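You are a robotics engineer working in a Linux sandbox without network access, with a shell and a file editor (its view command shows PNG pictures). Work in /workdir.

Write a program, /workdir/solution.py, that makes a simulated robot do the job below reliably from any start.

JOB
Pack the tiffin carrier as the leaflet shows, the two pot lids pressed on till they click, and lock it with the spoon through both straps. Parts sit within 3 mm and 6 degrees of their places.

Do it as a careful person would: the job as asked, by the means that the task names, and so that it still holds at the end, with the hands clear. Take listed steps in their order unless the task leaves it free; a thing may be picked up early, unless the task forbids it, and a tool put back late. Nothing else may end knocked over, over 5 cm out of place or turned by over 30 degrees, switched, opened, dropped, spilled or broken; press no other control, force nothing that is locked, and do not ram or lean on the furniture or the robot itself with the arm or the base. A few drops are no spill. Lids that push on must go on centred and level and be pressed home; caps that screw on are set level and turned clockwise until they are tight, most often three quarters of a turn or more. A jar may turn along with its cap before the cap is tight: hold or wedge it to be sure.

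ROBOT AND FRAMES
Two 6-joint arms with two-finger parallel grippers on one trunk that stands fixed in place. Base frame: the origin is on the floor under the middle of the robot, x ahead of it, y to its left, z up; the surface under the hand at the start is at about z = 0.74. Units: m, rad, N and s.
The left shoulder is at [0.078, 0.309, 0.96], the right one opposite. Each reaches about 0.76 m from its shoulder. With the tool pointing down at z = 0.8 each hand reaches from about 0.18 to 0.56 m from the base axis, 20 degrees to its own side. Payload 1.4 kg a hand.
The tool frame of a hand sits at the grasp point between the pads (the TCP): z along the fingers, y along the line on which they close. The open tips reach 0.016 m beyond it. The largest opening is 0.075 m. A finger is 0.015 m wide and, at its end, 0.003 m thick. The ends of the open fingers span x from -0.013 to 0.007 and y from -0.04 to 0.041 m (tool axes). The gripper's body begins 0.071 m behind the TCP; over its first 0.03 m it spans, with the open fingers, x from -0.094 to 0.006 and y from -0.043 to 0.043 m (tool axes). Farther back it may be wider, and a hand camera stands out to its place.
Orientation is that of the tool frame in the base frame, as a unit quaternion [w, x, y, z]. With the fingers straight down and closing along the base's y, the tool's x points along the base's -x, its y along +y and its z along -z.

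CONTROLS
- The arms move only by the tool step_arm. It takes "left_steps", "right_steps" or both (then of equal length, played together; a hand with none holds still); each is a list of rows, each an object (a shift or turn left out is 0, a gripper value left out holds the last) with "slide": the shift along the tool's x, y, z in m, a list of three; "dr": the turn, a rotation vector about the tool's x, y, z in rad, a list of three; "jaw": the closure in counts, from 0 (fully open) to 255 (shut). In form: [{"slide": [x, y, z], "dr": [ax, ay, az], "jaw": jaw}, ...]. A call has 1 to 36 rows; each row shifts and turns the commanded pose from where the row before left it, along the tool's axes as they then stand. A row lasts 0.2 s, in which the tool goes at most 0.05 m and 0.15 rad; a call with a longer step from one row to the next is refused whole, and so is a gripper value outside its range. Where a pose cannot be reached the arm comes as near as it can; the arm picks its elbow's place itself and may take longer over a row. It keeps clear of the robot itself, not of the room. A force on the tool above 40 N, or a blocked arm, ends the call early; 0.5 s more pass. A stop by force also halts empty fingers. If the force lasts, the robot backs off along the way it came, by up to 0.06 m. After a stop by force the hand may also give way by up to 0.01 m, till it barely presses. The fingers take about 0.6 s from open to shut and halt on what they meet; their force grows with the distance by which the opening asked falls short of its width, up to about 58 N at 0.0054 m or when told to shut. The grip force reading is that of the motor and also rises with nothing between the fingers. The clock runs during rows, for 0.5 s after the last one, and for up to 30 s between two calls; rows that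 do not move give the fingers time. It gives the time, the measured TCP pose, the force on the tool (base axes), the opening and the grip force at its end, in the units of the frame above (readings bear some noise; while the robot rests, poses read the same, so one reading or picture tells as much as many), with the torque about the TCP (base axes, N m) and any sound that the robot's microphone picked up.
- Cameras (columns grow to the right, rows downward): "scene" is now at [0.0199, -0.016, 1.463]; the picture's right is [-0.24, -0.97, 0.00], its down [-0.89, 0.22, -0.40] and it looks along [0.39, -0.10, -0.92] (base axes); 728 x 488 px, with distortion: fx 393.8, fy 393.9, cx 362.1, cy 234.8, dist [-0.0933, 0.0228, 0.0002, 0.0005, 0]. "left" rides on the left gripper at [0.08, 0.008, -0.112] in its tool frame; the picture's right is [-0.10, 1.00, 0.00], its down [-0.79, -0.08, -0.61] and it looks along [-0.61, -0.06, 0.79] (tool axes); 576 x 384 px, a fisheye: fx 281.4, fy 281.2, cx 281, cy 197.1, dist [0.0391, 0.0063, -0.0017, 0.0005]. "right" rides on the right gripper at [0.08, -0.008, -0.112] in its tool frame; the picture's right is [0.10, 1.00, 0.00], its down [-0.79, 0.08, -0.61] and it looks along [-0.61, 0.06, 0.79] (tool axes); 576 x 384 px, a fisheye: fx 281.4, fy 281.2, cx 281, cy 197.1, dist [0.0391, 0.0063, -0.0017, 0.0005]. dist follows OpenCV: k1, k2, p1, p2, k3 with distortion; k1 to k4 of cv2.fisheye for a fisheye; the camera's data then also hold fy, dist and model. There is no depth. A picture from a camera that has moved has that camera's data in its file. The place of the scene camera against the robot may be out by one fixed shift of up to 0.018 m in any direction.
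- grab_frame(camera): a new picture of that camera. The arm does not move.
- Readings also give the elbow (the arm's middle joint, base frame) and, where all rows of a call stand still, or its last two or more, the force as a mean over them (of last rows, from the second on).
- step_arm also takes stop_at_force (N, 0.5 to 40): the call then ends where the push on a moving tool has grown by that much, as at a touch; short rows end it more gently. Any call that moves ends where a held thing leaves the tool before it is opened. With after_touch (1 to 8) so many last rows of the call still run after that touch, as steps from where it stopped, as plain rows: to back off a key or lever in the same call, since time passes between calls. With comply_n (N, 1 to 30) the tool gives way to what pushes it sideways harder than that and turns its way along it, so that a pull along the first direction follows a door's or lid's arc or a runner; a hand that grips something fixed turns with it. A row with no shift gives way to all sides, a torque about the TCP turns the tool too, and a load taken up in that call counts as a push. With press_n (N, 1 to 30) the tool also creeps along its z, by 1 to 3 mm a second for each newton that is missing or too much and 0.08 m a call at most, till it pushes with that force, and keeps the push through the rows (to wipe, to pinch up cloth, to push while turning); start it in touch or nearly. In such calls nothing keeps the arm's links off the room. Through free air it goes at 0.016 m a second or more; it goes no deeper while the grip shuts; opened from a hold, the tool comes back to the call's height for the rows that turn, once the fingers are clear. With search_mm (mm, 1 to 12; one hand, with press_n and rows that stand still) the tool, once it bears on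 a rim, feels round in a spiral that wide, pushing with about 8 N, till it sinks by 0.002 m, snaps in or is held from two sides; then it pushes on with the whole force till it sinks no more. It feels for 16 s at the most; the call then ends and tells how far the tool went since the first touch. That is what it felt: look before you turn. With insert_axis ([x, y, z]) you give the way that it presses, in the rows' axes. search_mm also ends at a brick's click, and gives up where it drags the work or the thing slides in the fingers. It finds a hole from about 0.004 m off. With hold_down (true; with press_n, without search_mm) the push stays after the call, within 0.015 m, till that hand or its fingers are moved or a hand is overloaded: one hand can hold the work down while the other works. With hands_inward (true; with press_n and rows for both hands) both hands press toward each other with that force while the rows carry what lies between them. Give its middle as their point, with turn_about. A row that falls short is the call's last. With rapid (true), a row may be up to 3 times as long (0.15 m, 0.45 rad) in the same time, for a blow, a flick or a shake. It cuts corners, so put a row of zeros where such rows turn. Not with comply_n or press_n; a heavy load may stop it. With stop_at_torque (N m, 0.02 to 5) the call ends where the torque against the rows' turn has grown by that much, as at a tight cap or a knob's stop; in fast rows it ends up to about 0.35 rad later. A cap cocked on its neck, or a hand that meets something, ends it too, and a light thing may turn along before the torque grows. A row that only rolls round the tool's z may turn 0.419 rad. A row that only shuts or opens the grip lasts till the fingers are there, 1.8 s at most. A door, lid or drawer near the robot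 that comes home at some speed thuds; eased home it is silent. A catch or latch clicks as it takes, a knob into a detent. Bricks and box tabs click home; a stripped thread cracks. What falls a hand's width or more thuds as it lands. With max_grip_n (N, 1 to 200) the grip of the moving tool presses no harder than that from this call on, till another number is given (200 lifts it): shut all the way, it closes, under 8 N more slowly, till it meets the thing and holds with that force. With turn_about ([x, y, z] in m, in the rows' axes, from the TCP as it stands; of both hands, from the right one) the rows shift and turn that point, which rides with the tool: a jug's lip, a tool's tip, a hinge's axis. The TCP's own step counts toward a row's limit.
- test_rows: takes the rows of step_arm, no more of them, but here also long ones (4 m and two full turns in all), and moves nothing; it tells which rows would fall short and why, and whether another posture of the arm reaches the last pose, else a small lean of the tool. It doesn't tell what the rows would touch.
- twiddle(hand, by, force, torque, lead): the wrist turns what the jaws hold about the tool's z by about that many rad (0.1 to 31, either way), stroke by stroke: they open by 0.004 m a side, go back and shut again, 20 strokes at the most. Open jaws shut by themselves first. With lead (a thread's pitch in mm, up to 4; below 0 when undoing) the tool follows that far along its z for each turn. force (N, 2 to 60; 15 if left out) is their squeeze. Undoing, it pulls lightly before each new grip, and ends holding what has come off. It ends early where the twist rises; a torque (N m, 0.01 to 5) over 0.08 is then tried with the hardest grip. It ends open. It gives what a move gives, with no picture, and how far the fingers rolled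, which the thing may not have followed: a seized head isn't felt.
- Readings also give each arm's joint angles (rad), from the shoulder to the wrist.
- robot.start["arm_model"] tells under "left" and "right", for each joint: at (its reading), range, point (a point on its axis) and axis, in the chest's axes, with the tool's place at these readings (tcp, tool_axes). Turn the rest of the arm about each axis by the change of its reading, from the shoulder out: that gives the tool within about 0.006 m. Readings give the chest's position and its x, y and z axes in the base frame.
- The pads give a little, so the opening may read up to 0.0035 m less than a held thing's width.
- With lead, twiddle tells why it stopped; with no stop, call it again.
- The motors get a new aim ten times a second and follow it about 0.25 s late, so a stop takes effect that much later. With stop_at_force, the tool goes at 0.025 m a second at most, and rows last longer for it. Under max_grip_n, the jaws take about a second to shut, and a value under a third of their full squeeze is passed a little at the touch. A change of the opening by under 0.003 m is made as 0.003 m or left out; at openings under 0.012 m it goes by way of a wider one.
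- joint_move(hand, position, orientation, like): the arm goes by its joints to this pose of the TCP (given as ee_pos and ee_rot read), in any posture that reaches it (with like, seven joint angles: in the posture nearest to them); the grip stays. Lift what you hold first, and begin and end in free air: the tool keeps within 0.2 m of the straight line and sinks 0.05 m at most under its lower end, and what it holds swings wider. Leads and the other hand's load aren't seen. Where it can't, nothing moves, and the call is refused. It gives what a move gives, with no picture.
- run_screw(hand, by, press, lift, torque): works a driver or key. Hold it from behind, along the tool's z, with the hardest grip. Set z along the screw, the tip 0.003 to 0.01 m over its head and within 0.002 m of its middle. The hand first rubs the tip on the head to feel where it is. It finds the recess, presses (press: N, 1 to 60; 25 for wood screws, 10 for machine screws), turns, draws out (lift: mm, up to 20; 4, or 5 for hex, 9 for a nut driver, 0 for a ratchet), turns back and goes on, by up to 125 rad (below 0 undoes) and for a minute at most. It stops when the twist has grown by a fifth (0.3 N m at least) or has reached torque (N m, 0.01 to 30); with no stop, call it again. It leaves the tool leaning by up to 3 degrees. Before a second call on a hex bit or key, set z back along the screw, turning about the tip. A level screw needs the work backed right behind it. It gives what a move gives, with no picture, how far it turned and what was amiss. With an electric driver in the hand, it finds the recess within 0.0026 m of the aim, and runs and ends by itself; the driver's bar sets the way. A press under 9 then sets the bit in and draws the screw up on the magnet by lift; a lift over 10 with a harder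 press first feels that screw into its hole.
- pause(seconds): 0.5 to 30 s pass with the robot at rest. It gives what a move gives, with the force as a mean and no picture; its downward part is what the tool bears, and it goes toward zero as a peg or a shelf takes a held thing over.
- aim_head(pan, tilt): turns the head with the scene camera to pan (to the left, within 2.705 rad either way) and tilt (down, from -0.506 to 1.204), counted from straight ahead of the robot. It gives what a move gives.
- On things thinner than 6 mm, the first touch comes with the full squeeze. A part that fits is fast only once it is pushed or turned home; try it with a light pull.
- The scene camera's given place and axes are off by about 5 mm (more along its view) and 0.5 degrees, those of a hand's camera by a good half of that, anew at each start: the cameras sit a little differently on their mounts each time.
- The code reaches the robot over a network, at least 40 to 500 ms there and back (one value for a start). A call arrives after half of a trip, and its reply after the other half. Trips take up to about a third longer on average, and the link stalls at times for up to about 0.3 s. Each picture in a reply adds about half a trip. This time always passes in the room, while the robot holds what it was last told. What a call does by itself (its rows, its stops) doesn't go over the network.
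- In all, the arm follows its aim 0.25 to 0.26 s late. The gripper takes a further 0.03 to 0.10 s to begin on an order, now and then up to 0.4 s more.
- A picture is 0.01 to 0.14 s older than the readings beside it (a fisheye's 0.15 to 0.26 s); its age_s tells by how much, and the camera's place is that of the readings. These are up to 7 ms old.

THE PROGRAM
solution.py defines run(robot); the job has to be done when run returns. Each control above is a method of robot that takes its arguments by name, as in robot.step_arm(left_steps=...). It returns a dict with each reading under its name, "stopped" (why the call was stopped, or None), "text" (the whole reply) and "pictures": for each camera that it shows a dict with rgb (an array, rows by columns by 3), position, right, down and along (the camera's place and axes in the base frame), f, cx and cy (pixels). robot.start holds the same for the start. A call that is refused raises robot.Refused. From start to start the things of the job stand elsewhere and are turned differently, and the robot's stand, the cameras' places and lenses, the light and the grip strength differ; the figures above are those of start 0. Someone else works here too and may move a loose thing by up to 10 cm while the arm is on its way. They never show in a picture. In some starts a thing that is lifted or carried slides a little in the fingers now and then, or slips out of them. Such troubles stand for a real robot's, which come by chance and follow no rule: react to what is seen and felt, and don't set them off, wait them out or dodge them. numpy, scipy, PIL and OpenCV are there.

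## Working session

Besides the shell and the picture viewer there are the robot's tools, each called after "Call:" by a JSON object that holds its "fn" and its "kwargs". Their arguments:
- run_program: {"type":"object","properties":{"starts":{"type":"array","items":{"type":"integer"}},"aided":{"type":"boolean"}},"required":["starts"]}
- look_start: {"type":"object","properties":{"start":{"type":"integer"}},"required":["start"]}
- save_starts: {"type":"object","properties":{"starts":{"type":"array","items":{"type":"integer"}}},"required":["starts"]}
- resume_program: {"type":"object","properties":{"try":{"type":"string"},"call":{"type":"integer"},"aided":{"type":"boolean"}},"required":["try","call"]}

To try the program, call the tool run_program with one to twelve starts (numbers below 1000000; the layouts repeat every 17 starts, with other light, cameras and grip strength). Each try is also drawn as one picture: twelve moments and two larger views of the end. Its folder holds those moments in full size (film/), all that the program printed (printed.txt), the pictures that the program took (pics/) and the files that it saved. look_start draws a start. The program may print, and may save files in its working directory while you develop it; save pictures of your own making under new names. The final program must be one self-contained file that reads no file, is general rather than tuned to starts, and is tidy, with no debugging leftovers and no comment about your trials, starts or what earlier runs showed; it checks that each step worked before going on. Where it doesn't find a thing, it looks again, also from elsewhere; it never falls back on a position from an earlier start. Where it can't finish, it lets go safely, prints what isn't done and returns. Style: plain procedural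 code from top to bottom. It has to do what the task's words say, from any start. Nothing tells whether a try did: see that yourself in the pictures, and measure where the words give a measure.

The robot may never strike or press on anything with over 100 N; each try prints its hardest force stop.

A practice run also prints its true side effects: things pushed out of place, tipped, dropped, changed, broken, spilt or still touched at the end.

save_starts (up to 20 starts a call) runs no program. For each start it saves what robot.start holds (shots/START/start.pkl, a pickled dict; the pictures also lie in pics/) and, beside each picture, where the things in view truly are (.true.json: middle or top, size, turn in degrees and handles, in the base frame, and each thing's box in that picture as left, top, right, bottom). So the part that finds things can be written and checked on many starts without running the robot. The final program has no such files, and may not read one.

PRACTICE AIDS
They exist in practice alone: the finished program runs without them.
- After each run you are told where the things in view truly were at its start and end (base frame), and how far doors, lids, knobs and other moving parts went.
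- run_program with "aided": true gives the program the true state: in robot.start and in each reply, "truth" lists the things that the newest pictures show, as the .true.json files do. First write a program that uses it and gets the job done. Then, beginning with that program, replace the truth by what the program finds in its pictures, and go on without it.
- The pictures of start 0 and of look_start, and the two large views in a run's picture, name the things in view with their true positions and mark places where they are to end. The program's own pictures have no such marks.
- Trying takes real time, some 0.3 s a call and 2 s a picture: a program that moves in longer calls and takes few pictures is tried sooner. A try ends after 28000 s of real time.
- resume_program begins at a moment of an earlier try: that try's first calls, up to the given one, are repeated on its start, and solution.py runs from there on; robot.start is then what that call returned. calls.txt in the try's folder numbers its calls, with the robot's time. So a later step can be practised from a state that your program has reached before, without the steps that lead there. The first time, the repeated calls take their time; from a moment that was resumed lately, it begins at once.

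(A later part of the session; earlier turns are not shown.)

View /workdir/runs/026_start61/film.png

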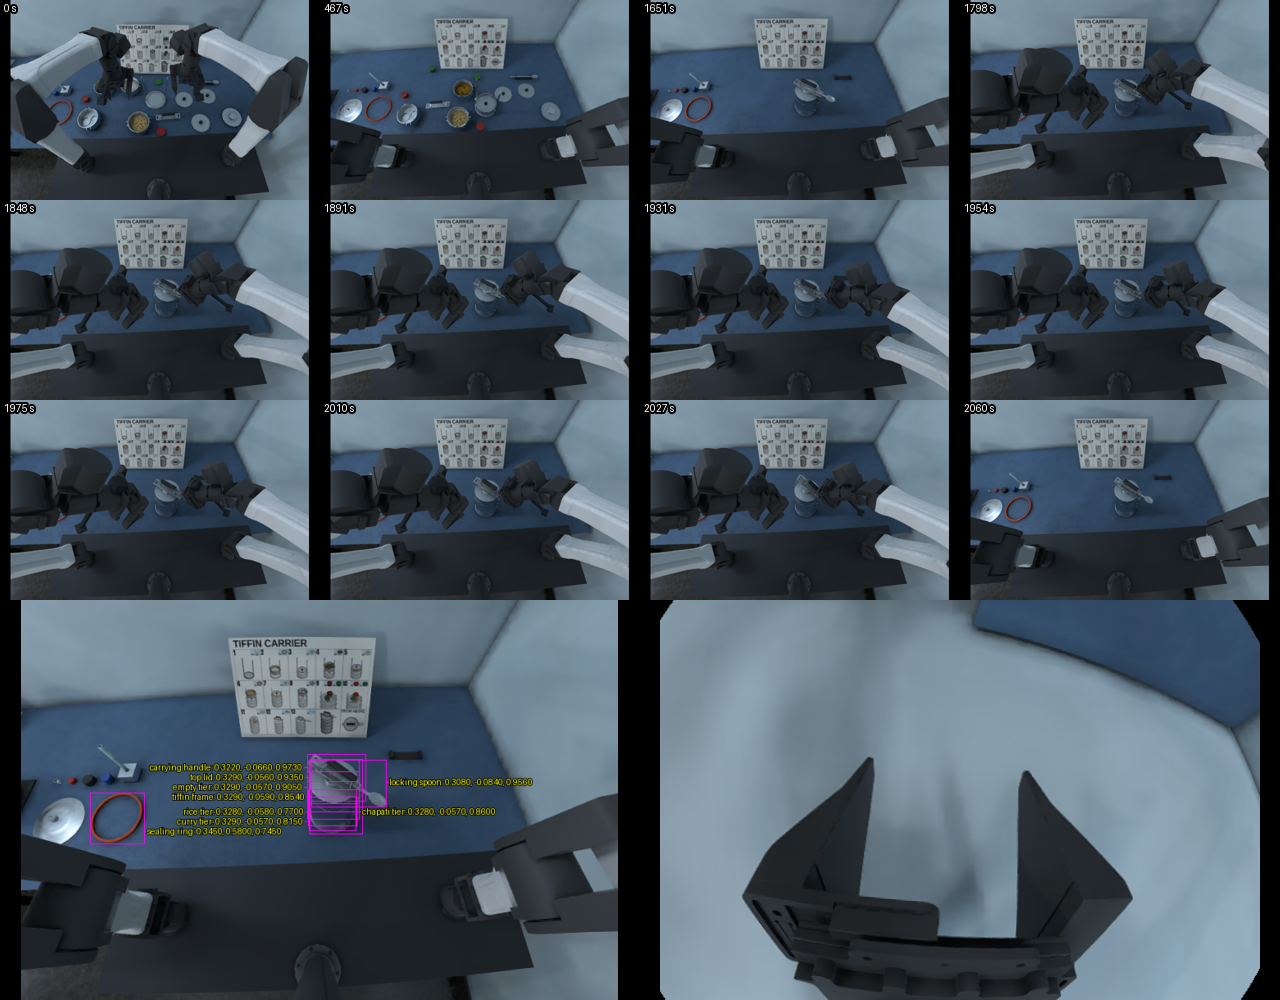

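```bash
cd /workdir; ls; ls runs | tail -20; wc -l src/*.py
```

```text
__pycache__
build.sh
core.py
devrun.py
lib0.py
pics
plan6.py
rec.py
resume.json
runs
shots
solution.py
src
start0
tools
view
014_start28
014_start32
015_start23
015_start32
016_start23
017_start32
018_start32
019_start32
020_start32
021_start32
022_start32
023_start52
023_start54
023_start56
023_start58
023_start61
023_start64
024_start52
025_start13
026_start61
   185 src/p1_math.py
   246 src/p2_models.py
   495 src/p3_filter.py
   256 src/p4_plan.py
   193 src/p5_move.py
   247 src/p6_find.py
   526 src/p7_work.py
  2148 total
```

```bash
cd /workdir; cat src/p7_work.py
```

```text
# ---------------------------------------------------------------- the parts' ways into the carrier
# A stop on a part's way: the thing it is reckoned from, the place on that and the tolerance (mm).
# The last stop is where the part is to stay. Tiers and the top lid enter between the straps from
# the side, so that they cannot catch on the straps' tips.

HANDOVER = (0.33, 0.0)
TAPS = np.array([(0, 0), (0, 1), (0, -1), (1, 0), (-1, 0), (0, 2), (0, -2), (1.4, -1.4), (1.4, 1.4), (-1.4, 1.4), (-1.4, -1.4), (0, 0)])


def stop(reference, place, tolerance, degrees=1.0):
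    turns = degrees * np.array([DEG, DEG, max(0.8 * DEG, 0.015 * tolerance[1])])
    return dict(reference=reference, pose=shift(*np.array(place) * MM), tolerance=np.r_[np.array(tolerance) * MM, turns])


def straight_down(reference, heights, y=0, short=2.8):
    """From a loose stop to a fine one just above an opening, and on into it."""
    tolerances = [(2.5, 2.5, 4), (0.8, 0.8, 1.5)] + [(2, 2, 3)] * (len(heights) - 3) + [(2, 2, short)]
    return [stop(reference, (0, y, z), tolerance) for z, tolerance in zip(heights, tolerances)]


def spoon_way():
    """Fine stops just before each strap, and steps all along so short that a blocked one cannot tip the carrier."""
    fine = {157: ((1.2, 0.9, 0.5), 0.6), 37: ((1.5, 1.2, 0.8), 0.7), 14: ((1, 4, 4), 2)}
    return [stop('frame', (176, 0, 211), (3, 1.5, 1.5))] + [
        stop('frame', (x, 0, 208.5), *fine.get(x, ((4, 3, 3.5), 1.6))) for x in (157, 147, 135, 122, 104, 86, 66, 52, 37, 27, 14)]


def tier_way(below):
    z = 3.5 if below == 'frame' else 45
    return [stop('frame', (0, 58, 240), (8, 8, 8)), stop('frame', (0, 58, 200), (3, 6, 4)), stop('frame', (0, 24, 198.5), (1.5, 3, 1.5)),
            stop('frame', (0, 0, 198.5), (2.5, 2, 3)), stop('frame', (0, 0, 180), (3, 3, 5)),
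            stop(below, (0, 0, z + 8.5), (0.7, 0.7, 2)), stop(below, (0, 0, z), (2, 2, 2.5))]


def inner_lid_way(tier):
    return [stop('frame', (0, 0, 238), (3, 3, 4))] + straight_down(tier, (0, 55, 44, 27.8))[1:]


WAYS = {'rice tier': tier_way('frame'), 'inner lid 1': inner_lid_way('rice tier'),
        'curry tier': tier_way('rice tier'), 'inner lid 2': inner_lid_way('curry tier'),
        'chapati tier': tier_way('curry tier'), 'inner lid 3': inner_lid_way('chapati tier'),
        'empty tier': tier_way('chapati tier'),
        'red pot': straight_down('empty tier', (68, 20, 8.8), 25.3), 'green pot': straight_down('empty tier', (68, 20, 8.8), -25.3),
        'red lid': straight_down('red pot', (66, 29.5, 19)), 'green lid': straight_down('green pot', (66, 29.5, 19)),
        'top lid': [stop('frame', (0, 55, 240), (8, 8, 8)), stop('frame', (0, 55, 204), (1.5, 6, 3)),
                    stop('empty tier', (0, 0, 55), (0.8, 0.8, 1.5)), stop('empty tier', (0, 0, 44.5), (2, 2, 3))],
        'handle': straight_down('frame', (245, 231, 220, 207), short=5),
        'spoon': spoon_way()}


def rise_of(name):
    """How far above its grasp a hand comes and goes."""
    return max(60, SHAPES[name]['height'] - SHAPES[name]['hold'][2] + 25) * MM


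def table_way(name, spot, yaw):
    """The way down onto a spot of the table."""
    T = shift(*spot) @ turn('z', yaw)
    drop = max(0, 10 - SHAPES[name]['hold'][2]) * MM
    return [dict(stop('table', (0, 0, 0), (4, 4, 4.5)), pose=shift(z=z) @ T) for z in (rise_of(name), drop)]


def poses_of(way):
    return np.array([pose_of(at['reference']) @ at['pose'] for at in way])


def like(name, T, near):
    """The likeness of a part's pose T whose heading is closest to that of the pose near."""
    angle = heading(inverse(T) @ near)
    return T @ turn('z', angle - wrap(angle, SHAPES[name]['period']) if 'period' in SHAPES[name] else angle)


def goal_at(name, at):
    return like(name, poses_of([at])[0], pose_of(name))


def miss_at(name, at):
    """How far a part is off a stop: its shift and turn in the stop's axes."""
    goal = poses_of([at])[0]
    return to_six(inverse(goal) @ like(name, pose_of(name), goal))


def plan(name, way, graze=0.0):
    """The next leg for a part: along its way or, where no grasp serves well, to a spot between."""
    picks = options(name, shift(z=np.array([rise_of(name), 0])) @ pose_of(name), graze=graze)
    puts = options(name, poses_of(way), HANDS if way[-1]['reference'] == 'table' else ('right',), graze=graze)
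    best = dict(best_leg(picks, puts), way=way)
    total, between, detour = best['cost'], [], 4 if name == 'spoon' else 1
    if things[name]['carrier'] == 'table' and total > detour + picks['least'].min() + puts['least'].min():
        for spot in free_spots(name, HANDOVER, 10):
            for yaw in np.arange(0, SHAPES[name].get('period', 0.1) - 0.01, np.pi / 6):
                down = table_way(name, spot, yaw)
                middle = options(name, poses_of(down))
                between.append((detour + pair_bounds(picks, middle).min() + pair_bounds(middle, puts).min(), middle, down))
    for bound, middle, down in sorted(between, key=lambda entry: entry[0])[:15]:
        if bound < total - 0.5:
            second = best_leg(middle, puts, total - detour)['cost']
            first = best_leg(picks, middle, total - detour - second) if second < np.inf else dict(cost=np.inf)
            if detour + first['cost'] + second < total:
                best, total = dict(first, way=down), detour + first['cost'] + second
    if total < np.inf:
        return best
    if graze < 0.008:
        return plan(name, way, graze + 0.004)
    raise Trouble(f'no hand can take the {name} to its place')


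# ---------------------------------------------------------------- picking up and putting down

def weight_of(name):
    return (0, 0, -9.81 * SHAPES[name]['mass'])


def absent(fit):
    return fit is not None and fit['share'] < 0.4 and len(fit['edges']) > 20


def holding(hand, name):
    width = arms[hand]['width'] / MM
    return arms[hand]['gap'] == 0 and width > 1.2 and abs(width + 1.5 - SHAPES[name]['thickness']) < 4


def confirm(robot, hand, name, strict):
    """Looks at a part that is to be taken, and once more if it does not seem to be there."""
    for _ in range(2):
        fit = look(robot, hand).get(name)
        if fit is None or fit['good'] or not (strict or absent(fit)):
            return
        doubt(name, spread(4, 0.5, 0.3, 3 if 'period' in SHAPES[name] else 0))
    things[name].update(doubted=True, faint=True)
    raise Trouble(f'the {name} is not where it was')


def reach_for(robot, hand, name, grasp, height, tolerance):
    """Brings the open hand to a height above its grasp on a part, looking and correcting in turn."""
    hold = shift(*(grasp @ PINCH)[:3, 3])
    nose = inverse(grasp) @ hold
    slide(robot, hand, [shift(z=height) @ pose_of(name) @ grasp])
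    for _ in range(4):
        confirm(robot, hand, name, strict=False)
        goal = shift(z=height) @ pose_of(name) @ hold
        if settle(robot, hand, nose, goal, tolerance, 3):
            return
    if (np.abs(to_six(inverse(goal) @ pose_of(hand) @ nose)) > 2 * tolerance).any():
        raise Trouble(f'the {hand} hand does not get to the {name}')


def take(robot, hand, name, grasp):
    """Takes hold of a part by a grasp: the tool's pose on the part."""
    shape, half = SHAPES[name], opening(name) / MM / 2
    park(robot, OTHER[hand])
    go(robot, hand, readings_for(hand, shift(z=rise_of(name)) @ pose_of(name) @ grasp), opening(name))
    confirm(robot, hand, name, strict=things[name]['carrier'] == 'table' and not things[name].get('faint'))
    reach_for(robot, hand, name, grasp, rise_of(name) - 0.03, spread(2.5, 4, 2, 2))
    tips = apply(pose_of(name) @ grasp, block_points((-6, 7), (-half, half), (16,)))
    tolerance = spread(1.8, 1.4, 1.5, 1.5) * (1, 0.6 if name == 'spoon' else 1, 1, 1, 1, 1)
    reach_for(robot, hand, name, grasp, max(0, TABLE - tips[:, 2].min()), tolerance)
    fingers(robot, hand, 0, max_grip_n=shape.get('grip', 200))
    if not holding(hand, name):
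        raise Trouble(f'the fingers missed the {name}')
    set_thing(name, hand, relative(name, hand), spread(2, 1.5, 1.5, 2))
    arms[hand]['load_at'] = apply(relative(name, hand), UP[None] * 0.3 * shape['height'] * MM)[0]
    look(robot, hand)


def lift(robot, hand, name):
    slide(robot, hand, [shift(z=0.008) @ pose_of(hand)], load=weight_of(name))
    rise(robot, hand, 0.055)
    doubt(name, spread(1.5, 1.5, 2, 1.5))
    look(robot, hand)
    if not holding(hand, name):
        raise Trouble(f'the {name} has slipped out')


def tool_for(hand, name, T):
    """The tool's pose that brings the part in the hand to the pose T."""
    return T @ inverse(relative(name, hand))


def look_inside(robot, hand, way):
    """A look while a part may be touching the carrier and shifting it; the full carrier hardly moves."""
    if way is WAYS['spoon']:
        doubt('frame', spread(0.2, 0.03, 0.05, 0.1))
        return look(robot, OTHER[hand], 'scene', hand)
    if way[-1]['reference'] != 'table':
        doubt('frame', spread(0.6, 0.1, 0.2, 0.6))
    return look(robot, hand)


def loosen(hand, name):
    """Allows for a part having swung between the fingers."""
    doubt(name, np.array([MM, 0, MM, 0, 1.5 * DEG, 0]), relative(hand, name) @ PINCH)


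def watch(robot, hand, name, way):
    """Sends the other hand to look on from the side, since the spoon's tip is hidden from the hand that holds it."""
    postures = readings_for(hand, tool_for(hand, name, poses_of(way)[[0, 5, -1]]))
    line = apply(pose_of('frame'), block_points((-60, 0, 60, 120, 180), (0,), (213,)))
    head_view = balls(np.linspace(line, room['head'], 20).reshape(-1, 3), -0.01)
    others = np.vstack([surroundings(), head_view] + [arm_balls(hand, q) for q in postures])
    go(robot, OTHER[hand], vantage(OTHER[hand], line[2], heading(pose_of('frame')), others))
    loosen(hand, name)


def strap_tips():
    return apply(pose_of('frame'), block_points((-60, 60), (0,), (215,)))


def step_toward(hand, name, goal, tolerance):
    """The joint step that brings the leading point of the part in the hand to where it is at the pose goal."""
    nose = shift(SHAPES[name].get('nose', 0) * MM)
    tolerance = tolerance if 'period' in SHAPES[name] else np.r_[tolerance[:5], 0.3]
    return best_step(hand, inverse(pose_of(hand)) @ like(name, pose_of(name), goal) @ nose, goal @ nose, tolerance)


def align(robot, hand, name, way, at):
    """Nudges and looks in turn till the part in the hand is at a stop."""
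    for _ in range(4):
        for count in range(4):
            step = step_toward(hand, name, poses_of([at])[0], at['tolerance'])
            if not step.any():
                break
            nudge(robot, hand, step)
        if count == 0:
            return
        look_inside(robot, hand, way)
        if way[-1]['reference'] != 'table' and np.linalg.norm(strap_tips() - room['tips'], axis=1).max() > 0.007:
            raise Trouble('the carrier is being pushed')


def advance(robot, hand, name, way, start, end, last):
    """Goes from one stop to the next, if near by the joints that keep the line best; tells whether the part got there."""
    for beyond in (0.002 * (last and name != 'spoon'), 0.003):
        a, b = poses_of([start, end])
        line = unit((inverse(b) @ a)[:3, 3])
        goal, turns = b @ shift(*-beyond * line), np.array([1, 0.8, 0.6] if name == 'spoon' else [1.5, 1.5, 1.2]) * DEG
        if np.linalg.norm(goal[:3, 3] - pose_of(name)[:3, 3]) > 0.026:
            slide(robot, hand, [tool_for(hand, name, like(name, goal, pose_of(name)))])
        else:
            nudge(robot, hand, step_toward(hand, name, goal, np.r_[(0.5 + 2 * line ** 2) * MM, turns]), free=False)
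        if name == 'spoon' and miss_at(name, end)[:3] @ line > 0.006:
            note('step', name, end)
            return False
        look_inside(robot, hand, way)
        note('step', name, end)
        if not holding(hand, name):
            raise Trouble(f'the {name} has slipped out')
        if miss_at(name, end)[:3] @ line < max(end['tolerance'][:3] @ line ** 2, 0 if last else 0.004):
            return True
    return False


def leg_of(name, way):
    """The index of the stop that a part has passed last."""
    places = poses_of(way)[:, :3, 3]
    return np.argmin(rod_distance(pose_of(name)[None, :3, 3], places[:-1], places[1:]))


def follow(robot, hand, name, way):
    """Leads a part from stop to stop; where it is held up, it goes back and tries a little to the side."""
    offset = np.zeros(3)
    for index in range(leg_of(name, way), len(way) - 1):
        a, b = poses_of(way[index:index + 2])
        along = np.argmax(np.abs(inverse(b) @ a)[:3, 3])
        across = np.eye(3)[[axis for axis in (1, 0, 2) if axis != along]] * SHAPES[name].get('tap', 1.3) * MM
        for aside in offset + TAPS @ across:
            start, end = [dict(at, pose=at['pose'] @ shift(*aside)) for at in way[index:index + 2]]
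            align(robot, hand, name, way, start)
            note('aligned', name, way[index])
            if index == len(way) - 2 or name == 'spoon' and index in (1, 9):
                checkpoint(robot, name + ' hover')
            if advance(robot, hand, name, way, start, end, index == len(way) - 2):
                offset = aside
                break
            note('BLOCKED', name, end)
            slide(robot, hand, [shift(*(poses_of([start])[0] - pose_of(name))[:3, 3]) @ pose_of(hand)])
            loosen(hand, name)
            doubt('frame', spread(0.5, 0, 0, 0.3))
            look_inside(robot, hand, way)
        else:
            raise Trouble(f'the {name} does not go in')
    if way is WAYS['spoon']:
        align(robot, hand, name, way, end)


def press(robot, hand, name, way):
    """Presses a pot's lid harder and harder, till it clicks."""
    for force in (8, 14, 19, 24, 29, 34):
        if not arms[hand]['clicked']:
            drive(robot, hand, arms[hand]['q'][None], 0.02, (0, 0, force))
            note(f'press {force}', name, way[-1])
    drive(robot, hand, arms[hand]['q'][None], load=(0, 0, 0))
    if not arms[hand]['clicked']:
        raise Trouble(f'the {name} does not click')


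def let_go(robot, hand, name, way):
    """Opens the fingers, draws the hand off and checks that the part has stayed at its place."""
    at = way[-1]
    if np.abs(arms[hand]['load']).max() > 1.5:
        drive(robot, hand, arms[hand]['q'][None], load=(0, 0, 0))
    arms[hand]['load'] = np.zeros(3)
    fingers(robot, hand, opening(name))
    arms[hand]['way'] = None
    set_thing(name, at['reference'], like(name, relative(name, at['reference']), at['pose']), spread(1.5, 1.5, 1.2, 1.5))
    things[name]['packed'] = at['reference'] != 'table'
    gone = []
    for up in (0.025, max(rise_of(name), -np.diff(poses_of(way)[[0, -1], 2, 3])[0]) - 0.025):
        rise(robot, hand, up, 0.08)
        fit = look_inside(robot, hand, way).get(name)
        gone.append(absent(fit) and not fit['good'] and name in ('spoon', *TIERS))
        note('left', name, at)
    for flat in ('frame', name):
        if things[flat]['carrier'] == 'table':
            lay_flat(flat)
    if packed(name) and not arms[hand]['clicked'] and (all(gone) or not in_place(name)):
        things[name]['packed'] = False
        raise Trouble(f'the {name} does not sit right')


def in_place(name):
    limits = np.array([2.8 * MM if name == 'spoon' else 4 * MM, 4 * MM, 5.5 * MM, 5 * DEG, 5 * DEG, 5 * DEG])
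    return (np.abs(miss_at(name, WAYS[name][-1])) < limits).all()


def bring(robot, hand, name, way, end):
    """Carries the part in the hand to the start of its way; end is the likeness in which it is to arrive."""
    go(robot, hand, readings_for(hand, tool_for(hand, name, like(name, poses_of(way)[0], end))))


def put(robot, hand, name, way):
    """Takes the part in the hand along the rest of its way and leaves it at the end."""
    arms[hand].update(way=way, clicked=False)
    if way is WAYS['spoon']:
        watch(robot, hand, name, way)
    if not carrier_seen(look_inside(robot, hand, way)) and way[-1]['reference'] != 'table':
        doubt('frame', spread(3, 0, 0, 1))
        if not carrier_seen(look_inside(robot, hand, way)):
            raise Trouble('the carrier is not where it was')
    room['tips'] = strap_tips()
    follow(robot, hand, name, way)
    if 'pot' in way[-1]['reference']:
        press(robot, hand, name, way)
    let_go(robot, hand, name, way)


def carry(robot, name, way):
    """Takes a part along a way or, where it has to change grasps, to a spot between."""
    leg, on_table = plan(name, way), things[name]['carrier'] == 'table'
    hand = leg['hand']
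    print('=====', name, hand, round(leg['cost'], 1), 'lean %.0f' % (tilt(leg['grasp'] @ DOWN) / DEG), leg['grasp'][:3, 3] / MM,
          leg['way'][-1]['reference'], leg['end'][:2, 3] / MM)
    set_turned(name, inverse(pose_of(name)) @ leg['start'])
    take(robot, hand, name, leg['grasp'])
    if on_table:
        lift(robot, hand, name)
        bring(robot, hand, name, leg['way'], leg['end'])
    else:
        drive(robot, hand, arms[hand]['q'][None], load=weight_of(name))
    print('  in hand', to_six(leg['grasp'] @ relative(name, hand)) * (1e3, 1e3, 1e3, 57, 57, 57), arms[hand]['width'])
    put(robot, hand, name, leg['way'])


# ---------------------------------------------------------------- after a mishap

def back_out(robot, hand, name):
    """Takes the part in the hand back to the start of the way that it is on, or else a little up."""
    way, here = arms[hand]['way'], pose_of(name)[:3, 3]
    if way is None:
        return rise(robot, hand, 0.03)
    places = poses_of(way)[leg_of(name, way)::-1, :3, 3]
    slide(robot, hand, [shift(*place - here) @ pose_of(hand) for place in places], 0.04, weight_of(name))
    arms[hand]['way'] = None


def set_aside(robot, hand, name):
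    """Stands the part in the hand on a free spot of the table."""
    grasp, best = inverse(relative(name, hand)), (np.inf, None, None)
    for spot in free_spots(name, pose_of(name)[:2, 3], 12):
        for yaw in np.arange(0, SHAPES[name].get('period', 0.1) - 0.01, np.pi / 6):
            way = table_way(name, spot, yaw)
            cost, end = full_cost(options(name, poses_of(way), (hand,), grasp), (HANDS.index(hand), 0))
            best = min(best, (cost, way, end), key=lambda entry: entry[0])
    if best[1] is None:
        raise Trouble(f'no room to set the {name} down')
    bring(robot, hand, name, *best[1:])
    put(robot, hand, name, best[1])


def fallen(name, way):
    """Enters a part that has left the fingers: in the carrier if it was over it, else on the table below."""
    T = upright(pose_of(name))
    if way and way[-1]['reference'] != 'table':
        at = way[-1]
        x, y = miss_at(name, at)[:2]
        if np.hypot(x, y) < (0.06 if name == 'spoon' else 0.015):
            T = like(name, at['pose'] @ shift(x, y), relative(name, at['reference']))
            return set_thing(name, at['reference'], T, spread(5, 4, 4, 4))
    set_thing(name, 'table', shift(*T[:2, 3]) @ turn('z', heading(T)), standing(name, 8, 8))


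def free_hands(robot):
    """Sets down what the hands hold, and parks them."""
    for hand in sorted(HANDS, key=lambda hand: cargo_of(hand) is None):
        arm, name = arms[hand], (cargo_of(hand) or [None])[0]
        if name and holding(hand, name):
            back_out(robot, hand, name)
            look(robot, 'scene')
            set_aside(robot, hand, name)
        elif travel(arm['q'], PARKED) > 0.03:
            way = arm['way']
            arm.update(load=np.zeros(3), way=None)
            if name:
                fallen(name, way)
            if arm['gap'] == 0:
                fingers(robot, hand, arm['width'] + 0.016)
            rise(robot, hand, 0.05)
    for hand in SIDE:
        park(robot, hand)


def review(robot):
    """Brings the places of the carrier and the loose parts up to date; what neither hand nor head found is sought anew."""
    verdict = inspect(robot, 'scene')['verdict']
    for name in list(things):
        if things[name].pop('doubted', False) and not (name in verdict and verdict[name]['good']):
            del things[name]
    if packed('rice tier') and not carrier_seen(verdict):
        find_carrier(robot)
    find_missing(robot)


def give_up(robot):
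    """Lowers whatever is still held till it rests, lets go and draws the hands back."""
    with contextlib.suppress(Trouble):
        return free_hands(robot)
    for hand in SIDE:
        name = (cargo_of(hand) or [None])[0]
        if name and arms[hand]['way'] is None:
            path = straight(hand, [pose_of(hand), shift(z=TABLE - pose_of(name)[2, 3]) @ pose_of(hand)])
            with contextlib.suppress(Trouble):
                send(robot, hand, rows_to(hand, aims_for(hand, path, 0, arms[hand]['load'])), stop_at_force=12)
        if name:
            fallen(name, None)
        arms[hand]['load'] = np.zeros(3)
        with contextlib.suppress(Trouble):
            fingers(robot, hand, opening(name) if name else 0.075)
            rise(robot, hand, 0.08)
            park(robot, hand)


# ---------------------------------------------------------------- the job

def siting():
    """The next errand for standing the frame where the right hand works best: straps nearly in line with that arm."""
    out = pose_of('frame')[:2, 3] - SHOULDER['right'][:2, 3]
    skew = wrap(np.arctan2(out[1], out[0]) - 168 * DEG - heading(pose_of('frame')), np.pi)
    reach, angle = grid(np.arange(0.335, 0.4, 0.005), np.arange(0, 56, 1) * DEG)
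    spots = SHOULDER['right'][:2, 3] + reach[:, None] * np.c_[np.cos(angle), np.sin(angle)]
    fixed = (cdist(spots, room['clutter'][:, :2]) - room['clutter'][:, 3]).min(1) - 0.062
    nearest = np.argmin(np.linalg.norm(spots - pose_of('frame')[:2, 3], axis=1))
    if abs(skew) < 8 * DEG and np.linalg.norm(spots[nearest] - pose_of('frame')[:2, 3]) < 0.012 and fixed[nearest] > 0.07:
        if np.cos(np.arctan2(out[1], out[0]) - heading(pose_of('frame'))) > 0:
            set_turned('frame', turn('z', np.pi))
        return None
    gaps = {name: cdist(spots, apply(pose_of(name), SHAPES[name]['points'])[:, :2]).min(1) - 0.062 for name in things if name != 'frame'}
    costs = ((reach - 0.36) / 0.035) ** 2 + (angle - 0.5) ** 2 + 30 * np.maximum(0, 1 - fixed / 0.1)
    for name, gap in gaps.items():
        costs += np.where(gap < 0.012, 30 if name == 'spoon' else 2.5, np.maximum(0, 1.5 - gap / 0.016))
    best = np.argmin(costs)
    for name, gap in gaps.items():
        if gap[best] < 0.012:
            T = pose_of(name)
            return name, table_way(name, free_spots(name, T[:2, 3], 1, [(*spots[best], TABLE, 0.075)])[0], heading(T))
    return 'frame', table_way('frame', spots[best], angle[best] - 168 * DEG)


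def next_errand():
    """The next part to be moved, and its way; parts that later ones hide are no longer looked for."""
    done = list(itertools.takewhile(packed, WAYS))
    for i, name in enumerate(done):
        things[name]['covered'] = any(later in TIERS + ('top lid',) for later in done[i + 1:])
    name = list(WAYS)[len(done)]
    return (siting() if things['rice tier']['carrier'] == 'table' else None) or (name, WAYS[name])


def pack(robot):
    """Runs errand after errand; after a mishap it frees the hands and goes on."""
    mishaps, upset = 0, False
    for _ in range(70):
        try:
            if upset:
                free_hands(robot)
            upset = False
            checkpoint(robot, 'errand')
            review(robot)
            carry(robot, *next_errand())
        except Trouble as trouble:
            print(f'Mishap: {trouble}.')
            mishaps, upset = mishaps + 1, True
        if packed('spoon'):
            return
        if mishaps > 12:
            break
    raise Trouble('too much has gone wrong')


def run(robot):
    begin_belief()
    begin_arms(robot)
    try:
        survey(robot)
        pack(robot)
        free_hands(robot)
        print('The carrier is packed and locked.')
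    except Trouble as trouble:
        give_up(robot)
        print(f'Stopped, as {trouble}. Not in place:', ', '.join(name for name in WAYS if not packed(name)) or 'nothing')


def note(*a):
    pass


def checkpoint(*a):
    pass
```

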